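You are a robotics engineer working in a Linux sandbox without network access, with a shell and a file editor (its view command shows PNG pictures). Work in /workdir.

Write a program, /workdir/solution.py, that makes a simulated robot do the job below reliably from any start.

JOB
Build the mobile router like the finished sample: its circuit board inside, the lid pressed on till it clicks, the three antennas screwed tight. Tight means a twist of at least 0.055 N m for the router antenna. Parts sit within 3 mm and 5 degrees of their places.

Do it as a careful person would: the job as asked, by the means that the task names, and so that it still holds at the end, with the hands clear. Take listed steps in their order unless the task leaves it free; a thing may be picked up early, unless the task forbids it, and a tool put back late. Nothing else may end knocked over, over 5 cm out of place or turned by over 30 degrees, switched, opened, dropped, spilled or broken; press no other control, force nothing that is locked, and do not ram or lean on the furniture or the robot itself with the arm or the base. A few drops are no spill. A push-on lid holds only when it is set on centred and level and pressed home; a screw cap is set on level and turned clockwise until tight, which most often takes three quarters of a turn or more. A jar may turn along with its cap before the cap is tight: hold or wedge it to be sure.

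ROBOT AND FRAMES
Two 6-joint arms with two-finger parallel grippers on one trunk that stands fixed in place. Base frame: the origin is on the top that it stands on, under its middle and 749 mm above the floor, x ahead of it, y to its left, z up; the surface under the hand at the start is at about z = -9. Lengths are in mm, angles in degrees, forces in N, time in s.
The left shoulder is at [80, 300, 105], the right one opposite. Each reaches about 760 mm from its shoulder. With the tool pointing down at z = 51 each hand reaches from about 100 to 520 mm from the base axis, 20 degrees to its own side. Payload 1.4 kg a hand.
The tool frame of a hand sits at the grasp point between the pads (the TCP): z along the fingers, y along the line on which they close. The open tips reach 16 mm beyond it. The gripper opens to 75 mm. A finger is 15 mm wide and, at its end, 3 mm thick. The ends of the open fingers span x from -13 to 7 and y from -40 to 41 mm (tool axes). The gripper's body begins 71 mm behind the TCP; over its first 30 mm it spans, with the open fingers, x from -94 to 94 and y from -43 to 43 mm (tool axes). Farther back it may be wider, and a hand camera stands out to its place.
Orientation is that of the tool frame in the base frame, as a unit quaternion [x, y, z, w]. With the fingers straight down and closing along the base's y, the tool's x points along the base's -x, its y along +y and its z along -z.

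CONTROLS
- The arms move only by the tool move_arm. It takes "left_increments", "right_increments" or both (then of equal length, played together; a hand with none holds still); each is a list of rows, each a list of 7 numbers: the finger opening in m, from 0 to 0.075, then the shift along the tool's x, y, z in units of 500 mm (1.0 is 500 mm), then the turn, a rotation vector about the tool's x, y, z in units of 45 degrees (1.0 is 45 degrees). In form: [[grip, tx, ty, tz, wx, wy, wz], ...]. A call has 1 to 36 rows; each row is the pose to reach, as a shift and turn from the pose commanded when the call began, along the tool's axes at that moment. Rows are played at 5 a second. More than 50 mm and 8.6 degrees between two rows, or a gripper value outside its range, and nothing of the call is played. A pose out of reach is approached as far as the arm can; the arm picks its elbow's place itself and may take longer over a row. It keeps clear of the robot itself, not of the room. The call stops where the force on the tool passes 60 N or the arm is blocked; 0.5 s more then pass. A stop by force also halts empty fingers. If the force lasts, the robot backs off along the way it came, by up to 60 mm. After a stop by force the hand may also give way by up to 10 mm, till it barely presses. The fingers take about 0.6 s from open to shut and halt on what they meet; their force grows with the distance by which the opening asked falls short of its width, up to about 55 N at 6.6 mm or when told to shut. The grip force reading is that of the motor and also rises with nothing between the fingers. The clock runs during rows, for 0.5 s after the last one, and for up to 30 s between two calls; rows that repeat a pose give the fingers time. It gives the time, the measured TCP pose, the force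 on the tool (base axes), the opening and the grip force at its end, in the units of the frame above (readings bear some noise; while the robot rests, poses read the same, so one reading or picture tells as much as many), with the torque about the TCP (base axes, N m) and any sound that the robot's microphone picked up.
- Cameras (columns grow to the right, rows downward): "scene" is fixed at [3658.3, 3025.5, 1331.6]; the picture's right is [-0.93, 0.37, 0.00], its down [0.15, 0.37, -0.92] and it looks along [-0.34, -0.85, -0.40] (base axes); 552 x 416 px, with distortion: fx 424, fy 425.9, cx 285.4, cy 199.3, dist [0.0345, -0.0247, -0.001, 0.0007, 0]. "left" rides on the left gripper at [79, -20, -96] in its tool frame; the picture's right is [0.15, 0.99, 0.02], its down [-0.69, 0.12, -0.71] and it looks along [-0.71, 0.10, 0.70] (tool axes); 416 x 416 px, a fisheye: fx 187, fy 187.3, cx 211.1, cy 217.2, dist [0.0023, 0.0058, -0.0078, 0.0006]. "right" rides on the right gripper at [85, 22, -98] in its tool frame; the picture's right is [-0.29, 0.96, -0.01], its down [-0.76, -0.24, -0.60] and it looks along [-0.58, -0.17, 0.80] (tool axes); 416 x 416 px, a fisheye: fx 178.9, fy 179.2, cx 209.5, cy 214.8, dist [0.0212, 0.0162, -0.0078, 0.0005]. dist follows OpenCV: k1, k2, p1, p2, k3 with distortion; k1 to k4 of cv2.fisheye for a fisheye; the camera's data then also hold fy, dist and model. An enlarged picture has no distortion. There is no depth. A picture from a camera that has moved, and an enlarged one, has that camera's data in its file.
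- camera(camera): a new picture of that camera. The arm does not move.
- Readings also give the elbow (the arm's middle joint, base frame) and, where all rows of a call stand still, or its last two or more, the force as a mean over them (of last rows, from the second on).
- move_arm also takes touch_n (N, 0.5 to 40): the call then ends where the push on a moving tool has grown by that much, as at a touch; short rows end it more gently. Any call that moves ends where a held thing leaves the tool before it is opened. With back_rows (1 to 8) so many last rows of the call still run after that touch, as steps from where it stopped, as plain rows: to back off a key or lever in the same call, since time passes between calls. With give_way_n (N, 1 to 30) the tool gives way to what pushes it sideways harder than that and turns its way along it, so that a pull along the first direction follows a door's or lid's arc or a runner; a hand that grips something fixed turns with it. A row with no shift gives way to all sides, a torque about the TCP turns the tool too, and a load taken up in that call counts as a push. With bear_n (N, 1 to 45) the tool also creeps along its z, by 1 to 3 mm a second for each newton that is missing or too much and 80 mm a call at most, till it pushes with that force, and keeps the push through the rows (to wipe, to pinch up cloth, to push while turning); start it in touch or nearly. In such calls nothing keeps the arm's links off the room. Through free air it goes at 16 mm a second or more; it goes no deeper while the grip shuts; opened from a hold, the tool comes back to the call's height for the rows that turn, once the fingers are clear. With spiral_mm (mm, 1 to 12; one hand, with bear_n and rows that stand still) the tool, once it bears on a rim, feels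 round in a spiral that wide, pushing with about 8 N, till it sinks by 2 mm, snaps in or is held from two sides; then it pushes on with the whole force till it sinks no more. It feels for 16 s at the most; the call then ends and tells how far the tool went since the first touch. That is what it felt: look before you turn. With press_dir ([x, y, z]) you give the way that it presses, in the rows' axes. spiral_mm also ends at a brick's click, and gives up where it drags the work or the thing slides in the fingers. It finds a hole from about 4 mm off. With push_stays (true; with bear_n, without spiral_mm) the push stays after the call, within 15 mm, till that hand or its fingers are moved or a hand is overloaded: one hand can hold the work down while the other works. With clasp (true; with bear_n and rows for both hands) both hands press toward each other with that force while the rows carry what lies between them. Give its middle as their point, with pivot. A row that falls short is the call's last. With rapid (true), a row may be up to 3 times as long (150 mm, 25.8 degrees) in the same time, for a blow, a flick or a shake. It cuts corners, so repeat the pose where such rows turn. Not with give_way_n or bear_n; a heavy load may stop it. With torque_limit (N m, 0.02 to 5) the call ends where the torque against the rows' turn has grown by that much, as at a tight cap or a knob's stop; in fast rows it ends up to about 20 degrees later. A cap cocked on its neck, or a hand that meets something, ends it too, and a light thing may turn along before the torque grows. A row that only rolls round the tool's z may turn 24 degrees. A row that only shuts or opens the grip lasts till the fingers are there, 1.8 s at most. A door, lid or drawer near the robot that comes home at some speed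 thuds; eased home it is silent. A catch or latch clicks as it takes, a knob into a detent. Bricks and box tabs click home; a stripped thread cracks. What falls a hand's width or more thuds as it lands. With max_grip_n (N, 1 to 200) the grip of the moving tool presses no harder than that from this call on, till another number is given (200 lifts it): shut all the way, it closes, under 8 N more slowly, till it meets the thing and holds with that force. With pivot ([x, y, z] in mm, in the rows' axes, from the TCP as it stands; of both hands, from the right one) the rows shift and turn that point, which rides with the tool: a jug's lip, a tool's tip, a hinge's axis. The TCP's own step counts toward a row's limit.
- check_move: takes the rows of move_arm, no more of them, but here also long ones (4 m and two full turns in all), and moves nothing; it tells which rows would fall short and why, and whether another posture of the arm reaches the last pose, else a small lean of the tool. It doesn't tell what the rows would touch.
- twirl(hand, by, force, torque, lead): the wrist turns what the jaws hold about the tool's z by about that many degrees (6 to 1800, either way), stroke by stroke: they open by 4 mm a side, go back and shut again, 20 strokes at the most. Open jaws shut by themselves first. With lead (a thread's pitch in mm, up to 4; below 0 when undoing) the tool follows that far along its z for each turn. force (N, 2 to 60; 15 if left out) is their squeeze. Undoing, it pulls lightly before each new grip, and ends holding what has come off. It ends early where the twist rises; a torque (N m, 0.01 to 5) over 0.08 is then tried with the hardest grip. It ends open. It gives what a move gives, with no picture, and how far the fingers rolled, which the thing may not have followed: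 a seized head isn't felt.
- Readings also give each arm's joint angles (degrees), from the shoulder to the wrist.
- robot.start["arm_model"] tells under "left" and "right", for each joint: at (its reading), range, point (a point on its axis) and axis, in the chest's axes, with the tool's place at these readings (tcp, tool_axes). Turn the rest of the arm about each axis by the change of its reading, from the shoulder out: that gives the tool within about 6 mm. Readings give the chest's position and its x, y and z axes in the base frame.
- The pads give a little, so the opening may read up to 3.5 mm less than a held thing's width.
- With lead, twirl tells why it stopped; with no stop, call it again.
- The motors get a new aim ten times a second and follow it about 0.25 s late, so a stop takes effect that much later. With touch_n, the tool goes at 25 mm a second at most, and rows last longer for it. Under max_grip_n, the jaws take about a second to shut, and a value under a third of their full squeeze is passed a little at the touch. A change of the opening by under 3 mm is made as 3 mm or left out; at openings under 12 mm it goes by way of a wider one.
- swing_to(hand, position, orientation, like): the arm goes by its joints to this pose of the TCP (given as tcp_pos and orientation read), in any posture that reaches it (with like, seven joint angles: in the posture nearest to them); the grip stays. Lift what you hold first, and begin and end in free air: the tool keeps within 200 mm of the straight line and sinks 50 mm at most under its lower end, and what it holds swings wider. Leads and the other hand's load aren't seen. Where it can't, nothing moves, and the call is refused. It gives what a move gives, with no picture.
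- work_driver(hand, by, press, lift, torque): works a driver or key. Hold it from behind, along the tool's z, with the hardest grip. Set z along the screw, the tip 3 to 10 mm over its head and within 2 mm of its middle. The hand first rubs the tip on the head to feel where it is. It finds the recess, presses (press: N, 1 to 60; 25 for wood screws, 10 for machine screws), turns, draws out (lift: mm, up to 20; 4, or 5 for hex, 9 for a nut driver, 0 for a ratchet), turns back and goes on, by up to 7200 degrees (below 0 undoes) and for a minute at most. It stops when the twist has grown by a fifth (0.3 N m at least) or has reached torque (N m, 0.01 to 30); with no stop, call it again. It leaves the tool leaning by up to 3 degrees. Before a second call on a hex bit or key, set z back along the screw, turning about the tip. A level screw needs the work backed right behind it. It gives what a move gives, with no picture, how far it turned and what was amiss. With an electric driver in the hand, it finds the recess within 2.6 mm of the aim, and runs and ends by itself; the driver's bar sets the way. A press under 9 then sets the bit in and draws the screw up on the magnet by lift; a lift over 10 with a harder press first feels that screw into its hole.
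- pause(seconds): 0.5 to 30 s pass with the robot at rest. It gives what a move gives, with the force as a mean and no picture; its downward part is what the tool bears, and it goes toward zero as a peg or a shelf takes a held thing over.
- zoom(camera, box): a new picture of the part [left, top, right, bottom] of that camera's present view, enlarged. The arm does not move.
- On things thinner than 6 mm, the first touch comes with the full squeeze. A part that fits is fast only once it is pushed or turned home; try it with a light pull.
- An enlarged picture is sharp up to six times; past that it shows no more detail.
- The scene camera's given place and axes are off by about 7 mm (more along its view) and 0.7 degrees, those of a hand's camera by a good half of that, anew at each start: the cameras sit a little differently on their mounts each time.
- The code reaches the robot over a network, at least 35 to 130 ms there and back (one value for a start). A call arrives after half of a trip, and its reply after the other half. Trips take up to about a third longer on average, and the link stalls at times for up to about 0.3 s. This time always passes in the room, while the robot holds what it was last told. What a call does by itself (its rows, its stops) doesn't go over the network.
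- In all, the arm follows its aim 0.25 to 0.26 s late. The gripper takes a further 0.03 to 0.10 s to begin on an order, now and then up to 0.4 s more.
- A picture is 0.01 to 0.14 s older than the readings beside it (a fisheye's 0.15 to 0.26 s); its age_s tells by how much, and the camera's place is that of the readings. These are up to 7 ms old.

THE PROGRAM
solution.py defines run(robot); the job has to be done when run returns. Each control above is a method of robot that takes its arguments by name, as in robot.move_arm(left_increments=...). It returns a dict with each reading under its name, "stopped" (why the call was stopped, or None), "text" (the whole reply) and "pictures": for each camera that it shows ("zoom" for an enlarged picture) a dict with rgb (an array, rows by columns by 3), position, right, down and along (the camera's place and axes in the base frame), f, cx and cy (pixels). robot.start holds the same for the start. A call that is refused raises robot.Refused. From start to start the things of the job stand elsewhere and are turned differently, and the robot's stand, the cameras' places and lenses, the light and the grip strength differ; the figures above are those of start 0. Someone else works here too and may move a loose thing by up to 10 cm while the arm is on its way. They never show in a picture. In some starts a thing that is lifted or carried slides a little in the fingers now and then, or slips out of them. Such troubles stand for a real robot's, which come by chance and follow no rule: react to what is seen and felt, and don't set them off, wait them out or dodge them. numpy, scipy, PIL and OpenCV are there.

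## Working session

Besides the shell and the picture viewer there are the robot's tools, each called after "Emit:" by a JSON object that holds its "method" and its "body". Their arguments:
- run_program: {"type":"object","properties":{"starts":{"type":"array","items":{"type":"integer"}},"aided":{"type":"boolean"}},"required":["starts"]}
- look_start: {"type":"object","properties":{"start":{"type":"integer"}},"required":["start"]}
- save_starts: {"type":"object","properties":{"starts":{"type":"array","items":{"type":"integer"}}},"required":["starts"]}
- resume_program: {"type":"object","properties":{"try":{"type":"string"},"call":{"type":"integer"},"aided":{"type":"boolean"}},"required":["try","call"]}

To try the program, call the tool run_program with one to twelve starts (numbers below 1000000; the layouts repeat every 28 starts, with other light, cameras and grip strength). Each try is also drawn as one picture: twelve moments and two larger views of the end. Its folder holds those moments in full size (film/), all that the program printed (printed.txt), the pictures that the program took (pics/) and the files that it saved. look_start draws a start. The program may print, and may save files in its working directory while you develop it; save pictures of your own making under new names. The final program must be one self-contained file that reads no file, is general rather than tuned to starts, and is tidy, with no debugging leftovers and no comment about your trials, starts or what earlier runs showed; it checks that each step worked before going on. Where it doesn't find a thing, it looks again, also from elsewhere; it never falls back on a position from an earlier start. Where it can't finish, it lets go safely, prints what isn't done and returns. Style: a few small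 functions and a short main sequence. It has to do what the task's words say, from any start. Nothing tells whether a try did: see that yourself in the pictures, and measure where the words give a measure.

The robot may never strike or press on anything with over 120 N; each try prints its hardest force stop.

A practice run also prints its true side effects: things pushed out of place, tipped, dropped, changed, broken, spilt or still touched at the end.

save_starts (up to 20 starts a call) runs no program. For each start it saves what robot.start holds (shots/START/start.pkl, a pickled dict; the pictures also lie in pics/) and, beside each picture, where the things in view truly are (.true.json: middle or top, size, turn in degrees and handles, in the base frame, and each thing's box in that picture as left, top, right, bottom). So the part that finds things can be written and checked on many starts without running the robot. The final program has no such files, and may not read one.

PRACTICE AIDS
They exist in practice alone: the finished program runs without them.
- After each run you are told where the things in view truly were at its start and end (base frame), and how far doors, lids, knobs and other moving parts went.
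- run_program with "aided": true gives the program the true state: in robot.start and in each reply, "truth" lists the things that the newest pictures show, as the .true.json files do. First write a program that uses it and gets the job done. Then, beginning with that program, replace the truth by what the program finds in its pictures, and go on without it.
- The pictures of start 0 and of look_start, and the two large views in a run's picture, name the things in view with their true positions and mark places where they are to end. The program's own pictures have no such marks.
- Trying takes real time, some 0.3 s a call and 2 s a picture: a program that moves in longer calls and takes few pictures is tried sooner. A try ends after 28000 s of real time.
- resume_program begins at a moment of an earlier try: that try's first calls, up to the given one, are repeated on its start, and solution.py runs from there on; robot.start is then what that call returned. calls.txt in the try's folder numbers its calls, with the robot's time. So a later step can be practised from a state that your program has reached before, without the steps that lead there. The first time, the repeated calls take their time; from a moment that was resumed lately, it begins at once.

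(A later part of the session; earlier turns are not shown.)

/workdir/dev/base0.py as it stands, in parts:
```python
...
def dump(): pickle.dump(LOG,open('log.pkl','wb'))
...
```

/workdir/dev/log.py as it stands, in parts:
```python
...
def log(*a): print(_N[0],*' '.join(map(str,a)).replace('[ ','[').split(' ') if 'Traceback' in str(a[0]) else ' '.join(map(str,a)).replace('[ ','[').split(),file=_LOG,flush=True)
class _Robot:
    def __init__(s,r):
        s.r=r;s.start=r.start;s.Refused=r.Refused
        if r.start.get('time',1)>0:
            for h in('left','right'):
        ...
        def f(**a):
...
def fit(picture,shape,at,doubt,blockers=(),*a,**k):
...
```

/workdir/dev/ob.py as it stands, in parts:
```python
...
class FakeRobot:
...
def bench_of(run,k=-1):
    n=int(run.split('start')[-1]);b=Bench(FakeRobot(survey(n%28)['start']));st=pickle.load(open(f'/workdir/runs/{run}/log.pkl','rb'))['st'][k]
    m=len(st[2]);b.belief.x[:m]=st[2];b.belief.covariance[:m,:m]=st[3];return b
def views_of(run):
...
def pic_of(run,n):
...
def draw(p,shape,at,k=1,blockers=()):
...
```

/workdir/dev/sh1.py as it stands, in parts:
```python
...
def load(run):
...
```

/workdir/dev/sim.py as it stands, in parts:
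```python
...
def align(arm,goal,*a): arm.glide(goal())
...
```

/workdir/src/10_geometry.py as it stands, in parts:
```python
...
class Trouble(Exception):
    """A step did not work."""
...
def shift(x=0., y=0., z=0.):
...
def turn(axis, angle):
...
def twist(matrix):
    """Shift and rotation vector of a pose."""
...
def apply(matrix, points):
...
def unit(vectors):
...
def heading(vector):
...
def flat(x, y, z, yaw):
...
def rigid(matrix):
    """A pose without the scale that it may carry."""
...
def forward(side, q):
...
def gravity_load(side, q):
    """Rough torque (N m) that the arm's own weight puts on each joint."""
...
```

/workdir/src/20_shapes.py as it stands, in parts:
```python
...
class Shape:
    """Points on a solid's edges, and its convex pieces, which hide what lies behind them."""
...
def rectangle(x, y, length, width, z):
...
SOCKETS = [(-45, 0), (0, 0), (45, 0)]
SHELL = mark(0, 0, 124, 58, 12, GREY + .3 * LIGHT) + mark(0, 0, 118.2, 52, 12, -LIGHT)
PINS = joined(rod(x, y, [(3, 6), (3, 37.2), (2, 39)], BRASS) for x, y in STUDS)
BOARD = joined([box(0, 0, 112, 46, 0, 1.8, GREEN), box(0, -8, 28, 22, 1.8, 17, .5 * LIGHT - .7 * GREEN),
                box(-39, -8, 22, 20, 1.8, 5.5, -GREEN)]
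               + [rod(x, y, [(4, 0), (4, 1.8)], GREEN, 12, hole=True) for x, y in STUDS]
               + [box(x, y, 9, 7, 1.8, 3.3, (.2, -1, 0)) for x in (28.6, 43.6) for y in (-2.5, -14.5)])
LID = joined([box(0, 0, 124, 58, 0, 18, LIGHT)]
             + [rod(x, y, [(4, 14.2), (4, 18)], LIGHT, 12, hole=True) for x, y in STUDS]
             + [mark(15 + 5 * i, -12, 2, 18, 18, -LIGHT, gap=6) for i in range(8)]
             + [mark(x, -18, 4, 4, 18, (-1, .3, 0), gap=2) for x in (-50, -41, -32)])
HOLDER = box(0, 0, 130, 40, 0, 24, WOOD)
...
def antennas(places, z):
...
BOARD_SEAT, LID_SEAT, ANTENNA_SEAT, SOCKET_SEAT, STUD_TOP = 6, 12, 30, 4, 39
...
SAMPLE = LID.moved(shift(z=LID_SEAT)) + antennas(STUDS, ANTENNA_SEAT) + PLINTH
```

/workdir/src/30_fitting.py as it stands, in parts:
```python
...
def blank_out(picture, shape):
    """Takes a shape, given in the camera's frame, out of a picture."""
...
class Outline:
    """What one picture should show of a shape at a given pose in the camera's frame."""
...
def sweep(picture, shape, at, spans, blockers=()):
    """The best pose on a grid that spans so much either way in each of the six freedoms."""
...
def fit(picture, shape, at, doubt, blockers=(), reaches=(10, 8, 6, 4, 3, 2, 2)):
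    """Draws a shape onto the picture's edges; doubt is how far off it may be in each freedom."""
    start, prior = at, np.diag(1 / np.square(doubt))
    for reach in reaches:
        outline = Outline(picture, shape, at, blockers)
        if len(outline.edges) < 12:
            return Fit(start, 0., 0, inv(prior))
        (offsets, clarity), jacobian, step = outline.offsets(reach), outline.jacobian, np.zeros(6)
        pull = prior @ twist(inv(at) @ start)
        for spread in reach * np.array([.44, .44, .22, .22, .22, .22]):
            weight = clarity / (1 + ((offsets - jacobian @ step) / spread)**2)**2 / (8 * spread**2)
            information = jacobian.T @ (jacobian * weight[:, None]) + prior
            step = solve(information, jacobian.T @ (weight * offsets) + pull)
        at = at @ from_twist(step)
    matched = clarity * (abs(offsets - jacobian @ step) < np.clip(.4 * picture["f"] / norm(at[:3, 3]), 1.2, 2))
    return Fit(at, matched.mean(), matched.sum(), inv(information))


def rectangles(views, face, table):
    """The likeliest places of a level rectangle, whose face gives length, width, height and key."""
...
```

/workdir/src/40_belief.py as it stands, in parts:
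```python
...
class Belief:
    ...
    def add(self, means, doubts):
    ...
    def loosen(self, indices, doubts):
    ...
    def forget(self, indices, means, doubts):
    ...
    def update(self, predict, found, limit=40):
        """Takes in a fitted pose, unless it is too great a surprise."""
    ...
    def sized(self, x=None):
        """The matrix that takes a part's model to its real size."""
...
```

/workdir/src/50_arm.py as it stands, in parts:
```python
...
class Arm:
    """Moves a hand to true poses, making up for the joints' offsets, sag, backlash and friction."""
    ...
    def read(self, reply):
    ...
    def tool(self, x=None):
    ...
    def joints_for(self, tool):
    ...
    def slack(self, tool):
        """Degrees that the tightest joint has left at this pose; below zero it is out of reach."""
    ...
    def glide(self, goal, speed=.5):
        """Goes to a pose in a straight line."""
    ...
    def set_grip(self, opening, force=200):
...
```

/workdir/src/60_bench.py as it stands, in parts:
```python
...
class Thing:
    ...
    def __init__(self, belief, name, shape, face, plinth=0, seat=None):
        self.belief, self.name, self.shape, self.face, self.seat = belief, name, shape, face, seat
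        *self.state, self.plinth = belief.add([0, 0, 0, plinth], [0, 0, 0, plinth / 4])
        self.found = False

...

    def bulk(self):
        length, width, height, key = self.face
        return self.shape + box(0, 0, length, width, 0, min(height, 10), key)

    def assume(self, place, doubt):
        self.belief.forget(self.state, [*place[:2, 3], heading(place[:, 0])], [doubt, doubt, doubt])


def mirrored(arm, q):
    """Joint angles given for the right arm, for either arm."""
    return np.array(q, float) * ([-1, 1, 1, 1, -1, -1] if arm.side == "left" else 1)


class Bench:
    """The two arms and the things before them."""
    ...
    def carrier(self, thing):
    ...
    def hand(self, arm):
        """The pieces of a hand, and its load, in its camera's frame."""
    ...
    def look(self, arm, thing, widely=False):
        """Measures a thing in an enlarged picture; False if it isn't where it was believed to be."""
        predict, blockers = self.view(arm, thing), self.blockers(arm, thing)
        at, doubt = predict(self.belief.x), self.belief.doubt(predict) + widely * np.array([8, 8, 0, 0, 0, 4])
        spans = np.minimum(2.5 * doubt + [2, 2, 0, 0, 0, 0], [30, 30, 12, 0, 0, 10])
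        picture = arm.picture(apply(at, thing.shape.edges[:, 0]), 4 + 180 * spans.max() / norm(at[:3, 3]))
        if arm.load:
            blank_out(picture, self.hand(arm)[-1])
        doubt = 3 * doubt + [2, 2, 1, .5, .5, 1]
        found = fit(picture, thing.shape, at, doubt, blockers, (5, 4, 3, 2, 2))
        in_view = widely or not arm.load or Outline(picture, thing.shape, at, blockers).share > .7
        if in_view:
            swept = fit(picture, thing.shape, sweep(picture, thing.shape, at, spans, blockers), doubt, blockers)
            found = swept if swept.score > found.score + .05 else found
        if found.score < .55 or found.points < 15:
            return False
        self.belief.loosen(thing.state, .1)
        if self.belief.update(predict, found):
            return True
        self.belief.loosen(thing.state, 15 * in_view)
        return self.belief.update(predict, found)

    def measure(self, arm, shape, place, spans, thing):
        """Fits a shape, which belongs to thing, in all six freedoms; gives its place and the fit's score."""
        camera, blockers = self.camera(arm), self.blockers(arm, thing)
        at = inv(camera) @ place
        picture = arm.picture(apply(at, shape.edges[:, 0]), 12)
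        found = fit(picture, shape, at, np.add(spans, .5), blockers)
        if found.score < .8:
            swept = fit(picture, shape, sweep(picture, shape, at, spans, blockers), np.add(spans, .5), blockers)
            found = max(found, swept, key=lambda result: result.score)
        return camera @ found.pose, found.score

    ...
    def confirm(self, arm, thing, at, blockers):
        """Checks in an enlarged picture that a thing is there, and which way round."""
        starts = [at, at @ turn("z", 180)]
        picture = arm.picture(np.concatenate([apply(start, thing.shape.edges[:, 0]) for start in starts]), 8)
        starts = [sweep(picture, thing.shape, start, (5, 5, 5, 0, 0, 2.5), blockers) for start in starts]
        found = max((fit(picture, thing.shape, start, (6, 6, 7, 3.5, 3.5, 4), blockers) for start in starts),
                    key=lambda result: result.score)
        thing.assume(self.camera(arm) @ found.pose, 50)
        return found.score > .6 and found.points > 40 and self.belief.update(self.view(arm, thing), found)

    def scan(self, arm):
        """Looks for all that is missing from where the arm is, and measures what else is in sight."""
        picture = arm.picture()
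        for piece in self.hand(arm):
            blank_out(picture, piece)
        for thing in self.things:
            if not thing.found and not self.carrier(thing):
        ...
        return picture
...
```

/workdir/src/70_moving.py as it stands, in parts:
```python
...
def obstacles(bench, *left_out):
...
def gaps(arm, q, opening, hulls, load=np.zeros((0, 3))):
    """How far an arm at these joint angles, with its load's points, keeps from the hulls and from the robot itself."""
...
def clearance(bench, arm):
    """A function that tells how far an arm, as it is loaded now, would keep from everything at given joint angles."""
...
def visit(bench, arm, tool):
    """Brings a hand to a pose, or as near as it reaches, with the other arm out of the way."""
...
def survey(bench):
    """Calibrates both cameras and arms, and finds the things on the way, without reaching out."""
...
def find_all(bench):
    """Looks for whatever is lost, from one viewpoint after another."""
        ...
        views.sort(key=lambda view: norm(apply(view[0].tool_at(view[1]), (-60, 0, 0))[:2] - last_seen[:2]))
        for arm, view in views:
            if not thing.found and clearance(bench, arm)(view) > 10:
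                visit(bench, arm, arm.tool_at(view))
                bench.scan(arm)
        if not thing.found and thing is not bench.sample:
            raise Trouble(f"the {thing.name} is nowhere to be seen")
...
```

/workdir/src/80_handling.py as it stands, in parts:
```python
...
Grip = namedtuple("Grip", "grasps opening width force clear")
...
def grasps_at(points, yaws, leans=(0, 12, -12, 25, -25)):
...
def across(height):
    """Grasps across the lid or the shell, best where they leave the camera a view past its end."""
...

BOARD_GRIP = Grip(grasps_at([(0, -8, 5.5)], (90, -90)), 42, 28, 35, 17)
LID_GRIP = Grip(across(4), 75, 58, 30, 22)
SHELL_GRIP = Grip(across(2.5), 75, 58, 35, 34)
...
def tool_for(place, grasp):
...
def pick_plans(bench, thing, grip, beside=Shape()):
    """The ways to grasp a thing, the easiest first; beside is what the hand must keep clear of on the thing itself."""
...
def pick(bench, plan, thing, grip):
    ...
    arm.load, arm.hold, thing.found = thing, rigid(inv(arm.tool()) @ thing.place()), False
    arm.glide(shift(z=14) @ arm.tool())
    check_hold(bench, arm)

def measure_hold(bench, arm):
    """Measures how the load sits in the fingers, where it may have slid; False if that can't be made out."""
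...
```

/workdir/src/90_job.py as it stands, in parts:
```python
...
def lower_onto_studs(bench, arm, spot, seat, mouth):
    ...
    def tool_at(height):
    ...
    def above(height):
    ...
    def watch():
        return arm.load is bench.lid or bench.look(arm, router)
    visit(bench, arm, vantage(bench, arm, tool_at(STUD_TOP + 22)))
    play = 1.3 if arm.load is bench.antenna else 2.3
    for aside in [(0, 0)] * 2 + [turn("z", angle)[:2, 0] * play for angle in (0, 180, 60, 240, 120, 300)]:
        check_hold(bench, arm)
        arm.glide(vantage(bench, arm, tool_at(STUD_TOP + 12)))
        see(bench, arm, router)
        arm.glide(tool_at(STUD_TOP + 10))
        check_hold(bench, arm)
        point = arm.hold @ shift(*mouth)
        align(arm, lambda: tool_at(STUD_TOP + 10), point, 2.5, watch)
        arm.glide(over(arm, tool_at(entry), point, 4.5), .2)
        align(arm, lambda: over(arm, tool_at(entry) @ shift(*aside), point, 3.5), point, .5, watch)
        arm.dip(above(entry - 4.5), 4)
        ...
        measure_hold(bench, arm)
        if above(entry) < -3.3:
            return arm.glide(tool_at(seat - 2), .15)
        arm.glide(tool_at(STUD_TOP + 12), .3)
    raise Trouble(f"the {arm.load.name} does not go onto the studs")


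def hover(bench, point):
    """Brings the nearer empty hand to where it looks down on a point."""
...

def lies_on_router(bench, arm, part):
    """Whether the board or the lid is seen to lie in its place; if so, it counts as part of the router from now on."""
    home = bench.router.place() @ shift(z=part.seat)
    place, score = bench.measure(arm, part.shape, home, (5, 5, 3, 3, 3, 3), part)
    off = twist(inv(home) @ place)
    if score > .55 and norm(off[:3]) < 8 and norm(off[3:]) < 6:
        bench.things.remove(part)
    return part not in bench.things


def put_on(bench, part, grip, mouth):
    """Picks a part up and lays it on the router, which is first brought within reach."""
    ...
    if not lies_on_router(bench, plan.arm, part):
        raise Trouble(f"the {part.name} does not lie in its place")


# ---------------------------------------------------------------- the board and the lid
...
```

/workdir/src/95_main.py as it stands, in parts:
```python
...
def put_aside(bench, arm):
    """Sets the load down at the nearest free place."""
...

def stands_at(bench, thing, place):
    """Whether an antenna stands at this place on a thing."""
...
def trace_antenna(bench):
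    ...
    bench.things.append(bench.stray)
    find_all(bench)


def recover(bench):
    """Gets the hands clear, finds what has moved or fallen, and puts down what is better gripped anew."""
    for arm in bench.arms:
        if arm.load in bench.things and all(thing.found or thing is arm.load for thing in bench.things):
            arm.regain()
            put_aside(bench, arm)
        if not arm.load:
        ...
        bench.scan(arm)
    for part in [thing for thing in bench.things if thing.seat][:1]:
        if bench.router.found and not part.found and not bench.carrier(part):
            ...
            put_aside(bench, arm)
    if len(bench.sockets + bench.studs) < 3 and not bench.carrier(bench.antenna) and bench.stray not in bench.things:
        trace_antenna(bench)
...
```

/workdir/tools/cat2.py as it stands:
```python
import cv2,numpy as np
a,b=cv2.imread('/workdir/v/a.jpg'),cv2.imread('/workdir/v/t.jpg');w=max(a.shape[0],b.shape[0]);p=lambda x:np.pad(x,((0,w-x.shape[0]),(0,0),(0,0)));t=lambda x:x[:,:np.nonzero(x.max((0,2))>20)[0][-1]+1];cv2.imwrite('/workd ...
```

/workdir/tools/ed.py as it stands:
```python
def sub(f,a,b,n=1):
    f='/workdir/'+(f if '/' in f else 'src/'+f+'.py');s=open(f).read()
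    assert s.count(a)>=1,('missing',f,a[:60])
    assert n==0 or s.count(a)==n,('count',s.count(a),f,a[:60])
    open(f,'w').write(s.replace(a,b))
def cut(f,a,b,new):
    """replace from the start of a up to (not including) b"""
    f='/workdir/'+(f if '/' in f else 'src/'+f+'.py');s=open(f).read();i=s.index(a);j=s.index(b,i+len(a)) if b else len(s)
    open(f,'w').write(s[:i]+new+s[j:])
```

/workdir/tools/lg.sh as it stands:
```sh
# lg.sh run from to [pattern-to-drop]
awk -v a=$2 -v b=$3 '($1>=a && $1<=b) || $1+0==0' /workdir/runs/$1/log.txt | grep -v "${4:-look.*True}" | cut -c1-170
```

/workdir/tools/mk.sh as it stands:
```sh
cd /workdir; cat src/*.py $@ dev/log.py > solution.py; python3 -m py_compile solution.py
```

```bash
cd /workdir && cat > /tmp/h6.py <<'E'
exec(open('/workdir/dev/ob.py').read())
L=pickle.load(open('/workdir/runs/034_start18/log.pkl','rb'))
for m in L['mov']:
    if 187<=m['n']<=194: print(m['n'],forward('right',m['q'])[:3,3].round(1),(m['aims'][-1]-m['q']).round(1))
L=pickle.load(open('/workdir/runs/034_start19/log.pkl','rb'))
print([(n,round(float(max(f[3] for f in L['fits'] if f[0]==n)),2)) for n in sorted({f[0] for f in L['fits'] if f[0]<30})])
for k in (0,3,30):
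    b=bench_of('034_start19',k);x=b.belief.x
    for a in b.arms: print(L['st'][k][:2],x[a.offsets].round(1),x[a.bracket].round(1),x[a.footing].round(1))
E
python3 /tmp/h6.py | tr -s ' '; sh tools/lg.sh 034_start19 0 112 'xx' | cut -c1-75 | grep -v 'True.*d \[-\?0.* -\?0.* -\?0' | head -40; python3 tools/show.py 034_start18 4 .8 190r 195r; cp v/t.jpg v/a.jpg; python3 tools/show.py 034_start19 4 .8 $(grep ' dip ' runs/034_start19/log.txt | sed -n '1p;10p' | awk '{print $1-1}'); python3 tools/cat2.py
```

```text
187 [204.5 -20.8 69.4] [ 0.1 -0.2 -0.1 0.8 -0.1 0. ]
189 [203.6 -22.6 58.2] [-0.1 1.4 -0.2 -0.1 -0.1 -0. ]
191 [202.8 -21.8 53.5] [-0.2 3. 3.1 -4.8 -0.4 -0.3]
192 [203.1 -23.8 55.2] [ 0.1 0. -0.1 -0.6 -0.1 0.2]
193 [203.4 -24.1 55.3] [ 0.2 0.1 -0.1 -0.6 -0.1 0.1]
194 [203.5 -24.8 103.5] [-0.2 -1.1 -1.4 0.9 -0. -0.1]
[(3, 0.9), (5, 0.82), (8, 0.98), (10, 0.76), (13, 0.91), (14, 0.55), (15, 0.59), (18, 0.93), (19, 1.0), (20, 0.97), (23, 1.0), (24, 0.77), (27, 0.91)]
('insert_board', 47) [ 1.3 -0.4 1.3 4.8 2.4 0.3] [ 0.1 3.3 0.3 0.1 0.1 -0. ] [ 0.4 -0.5 0.4 -0.2 -0.9 0. ]
('insert_board', 47) [ 3.2 0.2 -0.7 1.3 3.7 -1.3] [ 0.8 1.9 -2.1 0.1 0.1 -0.1] [-0.3 0.6 0.4 -0.1 -0.9 0. ]
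('pick', 125) [ 1.9 -0.7 2.4 4. 2.4 0.2] [ 0.1 3.2 0.3 0.1 0.1 -0. ] [ 0.4 -0.4 -0.2 -0.2 -0.9 0. ]
('pick', 125) [ 3.5 3. -0.2 -1.5 3.4 3.9] [ 0.8 1.8 -2.1 0. 0.1 -0.1] [-0.1 1.1 1.9 -1.1 -1.5 0. ]
('put_aside', 1308) [ 6.1 -0.8 3.4 2.9 2.1 -0.4] [ 0.1 3.2 0.3 0.1 0.1 -0.1] [ 1.2 -4.7 -0.9 -0.3 -0.8 0. ]
('put_aside', 1308) [ 1.1 5.9 -2. -4.2 3.2 -2.4] [ 1.3 3.4 -2.8 0.8 -0.1 -0.4] [-4.8 8.7 3.6 0.3 -4.2 0. ]
23 look l lid True 1.00/238 [330 86 -63] d [-10.5 5.6 -0.6]
27 look l sample True 0.90/375 [385 277 -86] d [1.9 2.1 0.1]
35 surprise [-19.57 18.73 6.95 -4.21 -2.19 -1.66]
35 look r shell True 0.69/232 [300 -245 -2] d [25.8 -32.7 5.3]
38 look r board False 0.21/48 [103 -106 112] d [0. 0. 0.]
39 look r lid False 0.36/84 [341 85 -63] d [0. 0. 0.]
42 look r board False 0.18/40 [103 -106 112] d [0. 0. 0.]
43 look r shell False 0.29/98 [300 -245 -2] d [0. 0. 0.]
46 look r shell False 0.29/97 [300 -245 -2] d [0. 0. 0.]
47 >> insert_board []
47 sample [387 279 -85] board [103 -106 112] lid [341 85 -63] holder [174 1
59 >> pick ['shell']
61 look r shell False 0.08/27 [300 -245 -2] d [0. 0. 0.]
62 surprise [14.58 -24.59 5.9 -1.06 -2.68 -1.15]
62 look r shell True 0.77/248 [289 -220 -2] d [-10.7 25.5 -0.5]
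64 look r shell True 0.65/220 [300 -212 -6] d [11.1 8.2 -3.9]
66 look r shell True 0.66/221 [305 -216 -7] d [4.6 -4.6 -1.1]
68 look r shell True 0.63/212 [302 -214 -7] d [-2.6 2.5 0.8]
70 look r shell True 0.64/216 [300 -213 -6] d [-1.9 0.6 0.6]
70 aligned 2 calls 7 [-1.1 1.4 0.8 -1.1 -1.6 -0. ]
72 look r shell True 0.61/204 [301 -211 -7] d [0.7 1.8 -0.7]
103 aligned 1 calls 32 [2.8 -3.8 -3.7 0.2 1.8 -0. ]
107 measure 0.74 [0.5 -4.2 0.1 -7.1 0.4 0.1]
107 >> set_down ['right']
109 measure 0.74 [-0. 0.3 -0.2 0.3 0.2 0. ]
```

View /workdir/v/t.jpg

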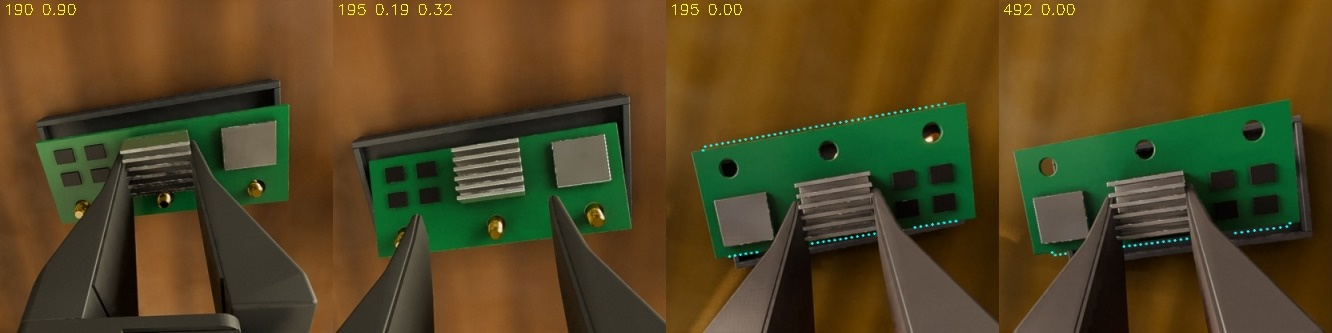

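```bash
cd /workdir && python3 tools/show.py 034_start19 4 1 32 35 62 66
```

```text
(no output)
```

View /workdir/v/t.jpg

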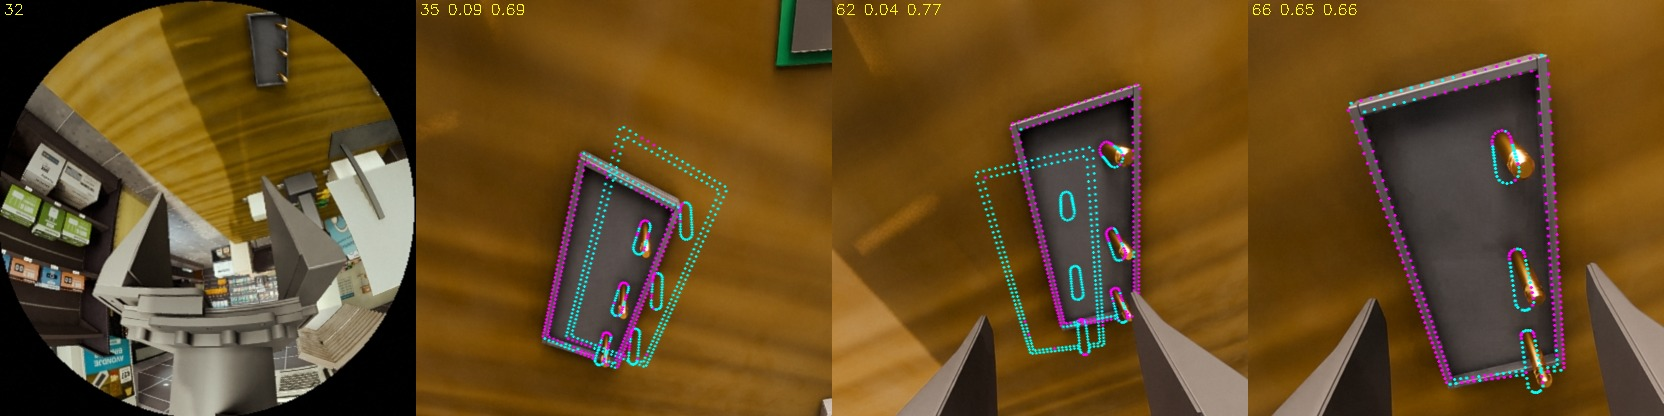

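```bash
cd /workdir && cat > /tmp/h7.py <<'E'
exec(open('/workdir/dev/ob.py').read())
S=dict(sh=SHELL+PINS,bo=BOARD,li=LID,ho=HOLDER+antennas(SOCKETS,SOCKET_SEAT),sa=SAMPLE)
for d in sorted(glob.glob('/workdir/runs/%s_start*'%sys.argv[1])):
    run=d.split('/')[-1];L=pickle.load(open(d+'/log.pkl','rb'));looks={o['n'] for o in L['obs']};n1=L['st'][0][1];o=[]
    for n in sorted({f[0] for f in L['fits'] if 11<f[0]<=n1}-looks):
        p,F=pic_of(run,n);f=max(F,key=lambda f:f[3])
        if f[3]<.5: continue
        k=max(S,key=lambda k:fit(p,S[k],f[4],[.01]*6,(),(2,)).points*(.7 if k=='sa' else 1));s=S[k];old=fit(p,s,f[4],(6,6,7,3.5,3.5,4),(),(2,2))
        new=max((fit(p,s,sweep(p,s,f[5],(5,5,5,t,t,2.5)),(6,6,7,3.5,3.5,4)) for t in (0,6)),key=lambda r:r.score)
        new2=max((fit(p,s,sweep(p,s,f[5]@turn('x',t),(5,5,5,0,3,2.5)),(6,6,7,3.5,3.5,4),(),(6,4,3,2,2)) for t in (-6,0,6)),key=lambda r:r.score)
        e=lambda r:'' if abs(r.score-old.score)<.04 else '>%.2f@%.0f'%(r.score,norm(twist(inv(old.pose)@r.pose)[3:]))
        o.append(f'{k}{f[3]:.2f}{e(new)}'+('|'+e(new2) if e(new2) else ''))
    print(run[9:],' '.join(o).replace('0.','.'))
E
export OMP_NUM_THREADS=1; python3 /tmp/h7.py 034 > /tmp/a & python3 /tmp/h7.py 033 >/tmp/b; wait; cat /tmp/a /tmp/b
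```

```text
11 sa.92 li.56>.24@8|>.24@8 li.56>.25@7|>.25@7 li1.00 ho.96 sh.90 bo.83|>.87@1
15 sa.90 sh.59>.21@1|>.21@2 li.83 ho.97 sh.82 bo.94
17 sa.75 li.97 ho.97 sh.81 bo.51>.17@1|>.17@5 bo.96
18 sa.88 ho.96 sh.97 bo.78 li1.00
19 sa.91 sh.55 sh.59 bo.93 li1.00 ho.97 sh.77|>.64@1
20 sa.91 li.84 ho.85 sh.94 bo.88
21 sa.91 bo.91 ho.97 li1.00 sh.77
24 sa.81 li1.00 ho.93 sh.68 bo.96
25 sa.93 li.92 sh.87 ho.98 bo.89
26 sa.89 li.55>.24@4|>.22@4 li.62|>.24@3 li.82 ho.96 sh.99 bo.76
3 sa.93 bo.92 ho.82 sh.84 li1.00
9 sa.85 ho.76 sh.62 li.96 bo.63
0 sa.89 bo.90 ho.96 li.53 li1.00 sh.91
1 sa.93 bo.91 ho.89 sh.84 li1.00
11 sa.93 li.52>.29@6 li.81 ho.97 sh.89 bo.83
12 li.81 ho.88 bo.91 sh.75 sa.98
13 sa.85 ho.55>.24@2|>.29@8 ho.51>.29@7|>.30@8 bo.78|>.85@2 ho.75 sh.86 li1.00
14 sa.91 ho.96 sh.94 li1.00 bo.94
15 sa.90 bo.56 li.50 li.83 ho.97 sh.84
17 sa.74 ho.97 sh.79 li1.00 bo.95
18 sa.89 ho.94 sh.98 bo.81 li1.00Traceback (most recent call last):
  File "/tmp/h7.py", line 4, in <module>
    run=d.split('/')[-1];L=pickle.load(open(d+'/log.pkl','rb'));looks={o['n'] for o in L['obs']};n1=L['st'][0][1];o=[]
                                       ~~~~^^^^^^^^^^^^^^^^^^^
FileNotFoundError: [Errno 2] No such file or directory: '/workdir/runs/033_start3/log.pkl'
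```

```bash
cd /workdir && cat > /tmp/h8.py <<'E'
exec(open('/workdir/dev/ob.py').read())
s=SHELL+PINS;ims=[]
for n in (33,35,62,66):
    p,F=pic_of('034_start19',n);f=max(F,key=lambda f:f[3]);R=[fit(p,s,f[4]@shift(z=12)@turn('x',t)@shift(z=-12),(6,6,7,3.5,3.5,4),(),(6,4,3,2,2)) for t in (-12,-8,-4,0,4,8)]
    print(n,round(f[3],2),np.sqrt(np.diag(R[3].covariance)).round(2),['%.2f@%.0f,%.0f'%(r.score,*twist(inv(f[4])@r.pose)[3:5]) for r in R])
    if n==33: ims=[draw(p,s,f[4]),draw(p,s,max(R,key=lambda r:r.score).pose)]
cv2.imwrite('/workdir/v/t.jpg',np.concatenate(ims,1))
E
python3 /tmp/h8.py
```

```text
Traceback (most recent call last):
  File "/tmp/h8.py", line 4, in <module>
    p,F=pic_of('034_start19',n);f=max(F,key=lambda f:f[3]);R=[fit(p,s,f[4]@shift(z=12)@turn('x',t)@shift(z=-12),(6,6,7,3.5,3.5,4),(),(6,4,3,2,2)) for t in (-12,-8,-4,0,4,8)]
        ~~~~~~^^^^^^^^^^^^^^^^^
  File "<string>", line 19, in pic_of
KeyError: 33
```

View /workdir/v/t.jpg

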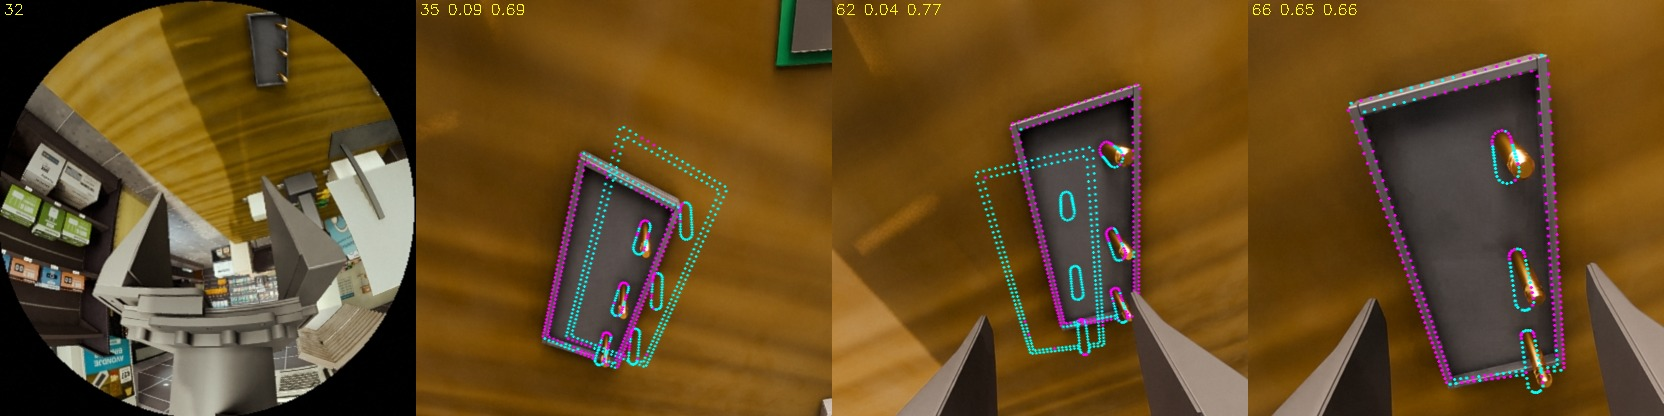

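```bash
cd /workdir && sed -i 's/(33,35/(30,35/;s/n==33/n==30/' /tmp/h8.py && python3 /tmp/h8.py
```

```text
Traceback (most recent call last):
  File "/tmp/h8.py", line 4, in <module>
    p,F=pic_of('034_start19',n);f=max(F,key=lambda f:f[3]);R=[fit(p,s,f[4]@shift(z=12)@turn('x',t)@shift(z=-12),(6,6,7,3.5,3.5,4),(),(6,4,3,2,2)) for t in (-12,-8,-4,0,4,8)]
        ~~~~~~^^^^^^^^^^^^^^^^^
  File "<string>", line 19, in pic_of
KeyError: 30
```

```bash
cd /workdir && n=$(awk '$1>27 && $1<35 && $4=="zoom"{print $1}' runs/034_start19/calls.txt | tail -1); echo $n; sed -i "s/(30,35/($n,35/;s/n==30/n==$n/" /tmp/h8.py && python3 /tmp/h8.py 2>&1 | tail -4
```

```text
  File "/tmp/h8.py", line 3
    for n in (,35,62,66):
              ^
SyntaxError: invalid syntax
```

```bash
cd /workdir && python3 tools/show.py 034_start19 4 1 23 24 && sed -i 's/(,35/(24,35/;s/n==:/n==24:/;s#^cv2.imwrite.*##' /tmp/h8.py && python3 /tmp/h8.py 2>&1 | tail -4
```

```text
24 0.77 [0.64 1.26 0.87 0.17 0.24 0.33] ['0.25@-13,0', '0.27@-7,1', '0.81@-0,-0', '0.80@-0,-0', '0.80@-0,-0', '0.54@3,0']
35 0.69 [0.44 0.15 0.67 0.72 0.46 0.11] ['0.79@-9,1', '0.78@-8,1', '0.78@-8,0', '0.69@0,0', '0.69@2,0', '0.64@5,0']
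62 0.77 [0.13 0.11 0.33 0.55 0.42 0.11] ['0.81@-8,2', '0.81@-8,2', '0.81@-7,1', '0.75@0,1', '0.75@3,0', '0.73@5,1']
66 0.66 [0.14 0.09 0.23 0.5  0.24 0.08] ['0.85@-8,0', '0.85@-7,0', '0.85@-7,0', '0.65@0,0', '0.63@1,0', '0.58@5,-0']
```

View /workdir/v/t.jpg

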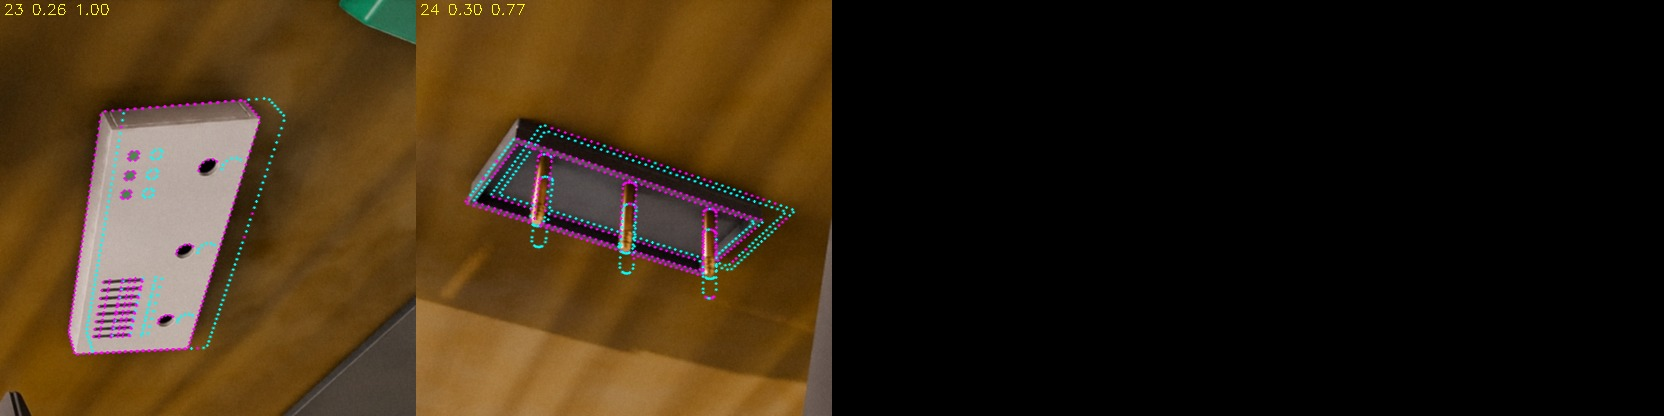

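```bash
cd /workdir && cat > /tmp/e.py <<'E'
exec(open('/workdir/tools/ed.py').read())
sub('30_fitting','''matched.sum(), inv(information))
''','''matched.sum(), inv(information - .95 * prior))


def best_fit(fits):
    return max(fits, key=lambda found: found.score)


def rocked(picture, shape, found, blockers, gain=.04):
    """A fit made anew from other tilts, if that gains enough: a narrow thing's outline may lock on tilted."""
    starts = [found.pose @ shift(z=12) @ turn("x", angle) @ shift(z=-12) for angle in (-7, 7)]
    other = best_fit(fit(picture, shape, start, (6, 6, 7, 3.5, 3.5, 4), blockers, (6, 4, 3, 2, 2)) for start in starts)
    return other if other.score > found.score + gain else found
''')
cut('60_bench','        doubt = 3 * doubt + [2, 2, 1','    def measure(','''        leeway = 3 * doubt + [2, 2, 1, .5, .5, 1]
        found = fit(picture, thing.shape, at, leeway, blockers, (5, 4, 3, 2, 2))
        in_view = widely or not arm.load or Outline(picture, thing.shape, at, blockers).share > .7
        if in_view:
            swept = fit(picture, thing.shape, sweep(picture, thing.shape, at, spans, blockers), leeway, blockers)
            found = swept if swept.score > found.score + .05 else found
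            found = rocked(picture, thing.shape, found, blockers, .04 if doubt[3] > .7 else .12)
        if found.score < .55 or found.points < 15:
            return False
        sure = found.score > .78 and found.points > 150
        for suspect, doubt in ((thing.state, .1), (thing.state, 15 * in_view), (arm.offsets, 1.5 * sure)):
            self.belief.loosen(suspect, doubt)
            if self.belief.update(predict, found):
                return True
        return False

''')
sub('60_bench','found = max(found, swept, key=lambda result: result.score)','found = best_fit([found, swept])')
sub('60_bench','''        found = max((fit(picture, thing.shape, start, (6, 6, 7, 3.5, 3.5, 4), blockers) for start in starts),
                    key=lambda result: result.score)
''','''        found = best_fit(fit(picture, thing.shape, start, (6, 6, 7, 3.5, 3.5, 4), blockers) for start in starts)
        found = rocked(picture, thing.shape, found, blockers)
''')
sub('60_bench','''    def scan(self, arm):''','''    def spot_askew(self, arm, picture, thing):
        """Seeks a part that has fallen onto another thing and lies tilted."""
        camera, blockers, fits = self.camera(arm), self.blockers(arm, thing), []
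        for place in rectangles([(picture, camera)], thing.face, self.belief.x[self.belief.table] + 12):
            for roll, pitch in itertools.product(range(-45, 46, 15), (-14, 0, 14)):
                start = inv(camera) @ place @ self.belief.sized() @ turn("x", roll) @ turn("y", pitch)
                start = sweep(picture, thing.shape, start, (12, 12, 0, 0, 0, 8), blockers)
                fits.append(fit(picture, thing.shape, start, (8, 8, 12, 8, 8, 8), blockers, (4, 3, 2, 2)))
        for found in sorted(fits, key=lambda result: -result.score * min(result.points, 80))[:3]:
            place, score = self.measure(arm, thing.shape, camera @ found.pose, (4, 4, 8, 6, 6, 4), thing)
            if score > .72 and found.points > 60 and place[2, 3] < 30:
                thing.assume(place, 3, askew=True)
                thing.found = self.look(arm, thing)
                return

    def scan(self, arm):''')
cut('60_bench','        *self.state, self.plinth =','    def bulk','''        self.state = belief.add([0, 0, 0], [0, 0, 0])  # ahead, left, yaw
        self.perch = belief.add([plinth, 0, 0], [plinth / 4, 0, 0])  # height, pitch, roll: none if it lies on the table
        self.found = self.askew = False

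    def place(self, x=None):
        """The matrix that takes its model to where it is, at its real size."""
        x = self.belief.x if x is None else x
        (ahead, left, yaw), (height, pitch, roll) = x[self.state], x[self.perch]
        return flat(ahead, left, x[self.belief.table] + height, yaw) @ turn("y", pitch) @ turn("x", roll) @ self.belief.sized(x)

''')
cut('60_bench','    def assume(','def mirrored','''    def assume(self, place, doubt, askew=False):
        yaw, pitch, roll = Rotation.from_matrix(rigid(place)[:3, :3]).as_euler("ZYX", degrees=True)
        self.belief.forget(self.state, [*place[:2, 3], yaw], doubt)
        if askew or self.askew:
            perch = np.array([place[2, 3] - self.belief.x[self.belief.table], pitch, roll])
            self.belief.forget(self.perch, perch * askew, doubt * askew)
        self.askew = askew


''')
sub('70_moving','''        for arm, view in views:
            if not thing.found and clearance(bench, arm)(view) > 10:
                visit(bench, arm, arm.tool_at(view))
                bench.scan(arm)
''','''        for askew, (arm, view) in itertools.product((False, True), views):
            if not thing.found and clearance(bench, arm)(view) > 10:
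                visit(bench, arm, arm.tool_at(view))
                picture = bench.scan(arm)
                if askew and not thing.found and thing in (bench.board, bench.lid, bench.router):
                    bench.spot_askew(arm, picture, thing)
''')
E
cat > /tmp/h9.py <<'E'
exec(open('/workdir/dev/ob.py').read())
C={}
for run,k in (('034_start20','board'),('033_start18','lid'),('034_start18','board')):
    b=bench_of(run,-1);L=pickle.load(open(f'/workdir/runs/{run}/log.pkl','rb'));N=[n for n,p in L['pics'].items() if p.get('model')=='fisheye'][-28:];C[run]=[]
    for n in N:
        m=[m for m in L['mov'] if m['n']<n][-1];a=b.arms[m['side']=='right'];a.q=m['q'];a.weight=gravity_load(a.side,a.q);b.belief.x[a.jitter]=0
        r=(inv(b.camera(a))@b.router.place())[:3,3]
        if unit(r)[2]>.7 and norm(r)<420: C[run].append((n,k,b.camera(a),b.hand(a),b.router.place(),b.belief.x[:2].copy()))
pickle.dump({r:[(n,k,c,[(h.edges,h.hulls) for h in H],p,x) for n,k,c,H,p,x in v] for r,v in C.items()},open('/workdir/dev/askew.pkl','wb'))
E
python3 /tmp/h9.py; python3 /tmp/e.py; cat > dev/ask.py <<'E'
exec(open('/workdir/dev/ob.py').read())
for run,V in pickle.load(open('/workdir/dev/askew.pkl','rb')).items():
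  for n,k,cam,H,rp,x in V[:7]:
    b=Bench(FakeRobot(survey(0)['start']));b.belief.x[:2]=x;b.router.assume(rp,1);b.router.found=True;th=getattr(b,k);p,_=pic_of(run,n);o=[]
    b.camera=lambda a:cam;b.hand=lambda a:[Shape(*h) for h in H]
    for h in b.hand(0): blank_out(p,h)
    def me(arm,shape,place,spans,thing):
        r=fit(p,shape,inv(cam)@place,[.01]*6,b.blockers(arm,thing),(2,));o.append('%.2f/%d'%(r.score,r.points)+' %d,%d,%d y%d p%d r%d'%(*place[:3,3],*Rotation.from_matrix(rigid(place)[:3,:3]).as_euler('ZYX',degrees=True)));return place,0
    b.measure=me;t=time.time();b.spot_askew(b.arms[0],p,th);print(run[2:3],run[-2:],n,' | '.join(o[::2]),'%.0fs'%(time.time()-t))
E
python3 dev/ask.py
```

```text
4 20 754 0.93/203 277,-56,12 y-132 p22 r0 | 0.85/189 278,-61,5 y-134 p18 r3 2s
4 20 759 0.86/200 276,-52,19 y-131 p22 r-3 | 0.78/180 275,-53,19 y-130 p21 r-15 2s
4 20 763 0.85/191 277,-52,13 y-132 p20 r-4 | 0.75/168 279,-53,7 y-133 p18 r6 2s
4 20 774 0.90/203 276,-55,16 y-132 p20 r0 | 0.89/201 276,-54,17 y-132 p21 r-3 2s
4 20 784 0.80/174 278,-49,13 y-129 p19 r4 | 0.75/171 277,-48,11 y-129 p18 r-14 2s
4 20 800 0.88/204 277,-52,19 y-131 p21 r-2 | 0.82/187 279,-50,14 y-131 p21 r7 2s
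4 20 816 0.42/98 229,107,-2 y90 p-9 r19 | 0.41/93 231,114,12 y89 p-14 r-18 2s
3 18 574 0.79/188 218,-39,7 y13 p0 r29 | 0.77/181 218,-40,8 y14 p0 r30 1s
3 18 578 0.75/172 220,-42,9 y13 p0 r27 | 0.72/164 218,-44,10 y14 p0 r29 2s
3 18 582 0.73/163 218,-44,10 y14 p0 r23 | 0.72/161 218,-45,11 y14 p0 r26 2s
3 18 585 0.82/195 217,-47,11 y13 p0 r24 | 0.82/195 217,-47,12 y13 p0 r25 2s
3 18 591 0.81/192 221,-47,14 y12 p-3 r20 | 0.80/191 220,-44,14 y12 p-2 r34 1s
3 18 594 0.82/194 218,-46,13 y14 p1 r26 | 0.82/194 218,-47,13 y14 p1 r23 2s
3 18 601 0.79/186 216,-44,11 y13 p1 r25 | 0.78/185 216,-44,11 y13 p0 r26 1s
4 18 669 0.58/87 204,-35,3 y163 p12 r50 | 0.37/70 171,0,6 y65 p15 r-18 2s
4 18 673 0.64/135 200,1,6 y17 p8 r31 | 0.52/111 208,10,5 y7 p-13 r46 2s
4 18 677 0.37/82 169,-31,4 y-88 p-16 r-3 | 0.38/77 200,0,9 y23 p-3 r46 2s
4 18 681 0.95/204 204,-7,15 y5 p-2 r25 | 0.89/186 207,0,8 y1 p-5 r31 2s
4 18 685 0.85/191 203,-10,19 y9 p3 r25 | 0.84/191 203,-10,19 y8 p1 r25 2s
4 18 689 0.89/201 204,-12,19 y5 p-2 r23 | 0.88/198 204,-11,18 y7 p0 r27 2s
4 18 693 0.91/194 202,-12,18 y7 p-1 r24 | 0.83/180 203,-12,11 y7 p-6 r20 2s
```

```bash
cd /workdir && cat > /tmp/e.py <<'E'
exec(open('/workdir/tools/ed.py').read())
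sub('70_moving','for askew, (arm, view) in itertools.product((False, True), views):','for arm, view in views:')
sub('70_moving','if askew and not thing.found','if not thing.found')
cut('95_main','    for part in [thing for thing in bench.things if thing.seat]','    if len(bench.sockets + bench.studs)','''    find_all(bench)
    for arm in bench.arms:
        if arm.load in bench.things:
            put_aside(bench, arm)
    for thing, grip in ((bench.lid, LID_GRIP), (bench.board, BOARD_GRIP), (bench.router, SHELL_GRIP)):
        if thing.askew:
            pick(bench, pick_plans(bench, thing, grip)[0], thing, grip)
            put_aside(bench, bench.carrier(thing))
''')
sub('80_handling','''    arm.glide(shift(z=14) @ arm.tool())
    check_hold''','''    if thing.askew:
        top = max(rectangle(0, 0, *thing.face[:2], 0), key=lambda corner: apply(thing.place(), corner)[2])
        arm.glide(flat(*apply(thing.place(), top), heading(thing.place()[:, 0])) @ shift(*-top) @ inv(arm.hold), .2)
    arm.glide(shift(z=14) @ arm.tool())
    check_hold''')
sub('80_handling','grasps_at([(0, -8, 5.5)], (90, -90))','grasps_at([(0, -8, 5.5), (0, -4, 8), (0, -12, 8)], (90, -90))')
sub('80_handling','LID_GRIP = Grip(across(4),','LID_GRIP = Grip(across(4) + [(grasp, merit / 3) for grasp, merit in across(8.5)],')
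sub('90_job','''        if above(entry) < -3.3:
            return arm.glide(tool_at(seat - 2), .15)
        arm.glide(tool_at(STUD_TOP + 12), .3)
    raise Trouble(f"the {arm.load.name} does not go onto the studs")
''','''        if above(entry) < -3.3 and slide_down(point):
            return
        arm.glide(tool_at(STUD_TOP + 12), .3)
    raise Trouble(f"the {arm.load.name} does not go onto the studs")
''')
sub('90_job','''bench.look(arm, router)
    visit(''','''bench.look(arm, router)

    def slide_down(point):
        for _ in range(4):
            arm.glide(tool_at(seat - 2), .15)
            bench.belief.loosen(router.state, 2)
            if above(seat) < 4.5:
                return True
            arm.glide(tool_at(entry - 5), .2)
            measure_hold(bench, arm)
            align(arm, lambda: tool_at(entry - 5), point, .6, watch)
        return False
    visit(''')
cut('90_job','def lies_on_router','def put_on','''def lies_on_router(bench, arm, part):
    home = bench.router.place() @ shift(z=part.seat)
    place, score = bench.measure(arm, part.shape, home, (6, 6, 3, 3, 3, 3), part)
    off = twist(inv(home) @ place)
    return score > .55 and abs(off[2]) < 4.5 and norm(off[3:]) < 6


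''')
sub('90_job','''does not lie in its place")
''','''does not lie in its place")
    bench.things.remove(part)
''')
s=open('/workdir/src/90_job.py').read();i=s.index('def hover');j=s.index('def lies_on');h=s[i:j];sub('90_job',h,'');sub('95_main','def stands_at',h+'def stands_at')
sub('dev/ob.py','    m=len(st[2]);','    m=len(st[2]) if len(st[2])==len(b.belief.x) else 62;st=(0,0,st[2][:m],st[3][:m,:m]);')
E
python3 /tmp/e.py; grep scale runs/034_start9/log.txt | tail -1; cat > /tmp/t9.py <<'E'
import sys;sys.argv=['x'];__name__='m'
exec(open('/workdir/dev/sim.py').read())
for run in ('033_start9','034_start9'):
  b=bench_of(run);x=pickle.load(open(f'/workdir/runs/{run}/log.pkl','rb'))['st'][-1][2]
  for i,t in enumerate((b.sample,b.router,b.board,b.lid,b.holder)): t.assume(flat(*x[62+4*i:64+4*i],0,x[64+4*i]),1);t.found=True
  th=b.board;hulls=obstacles(b,th);o=[]
  for arm in b.arms:
    for g,m in BOARD_GRIP.grasps:
        t=tool_for(th.place(),g);G=np.min([gaps(arm,arm.joints_for(shift(z=z)@t),42,hulls) for z in (0,17)],0)
        if arm.slack(t)>0 and G[0]>-3 and G[1]>-28: o.append('%s y%d l%d:%d,%d'%(arm.side[0],g[1,3],np.degrees(np.arcsin(g[1,2])),*G))
  print(b.belief.x[th.state].round(),'; '.join(o))
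E
python3 /tmp/t9.py
```

```text
133 sample [393 188 -90] board [ 89 -163 -30] lid [261 -45 87] holder [98 2 91] shell [311 -223 174] scale [0.97 -8.82]
[  89. -162.  -30.] l y-8 l-12:5,-17; l y-8 l-25:9,-11; l y-4 l-12:7,-13; l y-4 l-25:12,-8; l y-12 l-12:1,-18; l y-12 l-25:5,-14; r y-8 l-11:1,-21; r y-8 l-24:0,-11; r y-4 l-11:0,-18; r y-4 l-24:0,-9; r y-12 l-11:3,-21; r y-12 l-24:0,-13
[  89. -163.  -30.] l y-8 l-12:4,-18; l y-8 l-25:8,-13; l y-4 l-12:7,-15; l y-4 l-25:11,-10; l y-12 l-12:1,-16; l y-12 l-25:5,-14; r y-8 l-11:0,-20; r y-8 l-24:0,-11; r y-4 l-11:0,-16; r y-4 l-24:0,-9; r y-12 l-11:3,-21; r y-12 l-24:0,-13
```

```bash
cd /workdir && cat > dev/chaos.py <<'E'

_cplay=Arm.play;_DROP={};_crun=run
def _chaos(s,aims,**k):
    name=s.load and s.load.name
    if name in _DROP and not k:
        _DROP[name]-=1
        if _DROP[name]<0:
            del _DROP[name];_cplay(s,aims[:1+int(len(aims)*_RNG.uniform(.2,.95))]);log('TROUBLE chaos drop',name,(s.tool()@s.hold)[:3,3].round());s.load=None
            s.set_grip(min(75,s.width+10));s.set_grip(0,30);s.aim=s.motors
            raise Trouble('dropped '+name)
    return _cplay(s,aims,**k)
Arm.play=_chaos
def run(robot):
    global _RNG
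    _RNG=np.random.default_rng(int(abs(np.array(robot.start['pictures']['left']['position'])).sum()*1000)+CHAOS_SEED)
    for name,(p,n) in CHAOS.items():
        if _RNG.random()<p: _DROP[name]=_RNG.choice(n)
    _crun(robot)
E
echo "CHAOS=dict(antenna=(1,[0,1,1,1,1,3,5]));CHAOS_SEED=0" > dev/e35.py; sh tools/mk.sh dev/chaos.py dev/e35.py; python3 dev/sim.py "[3]" 0
```

```text
3 bo:r sh:r >(160,96) li:r ho:l l245 ho:l l245 ho:l l240 10s
```

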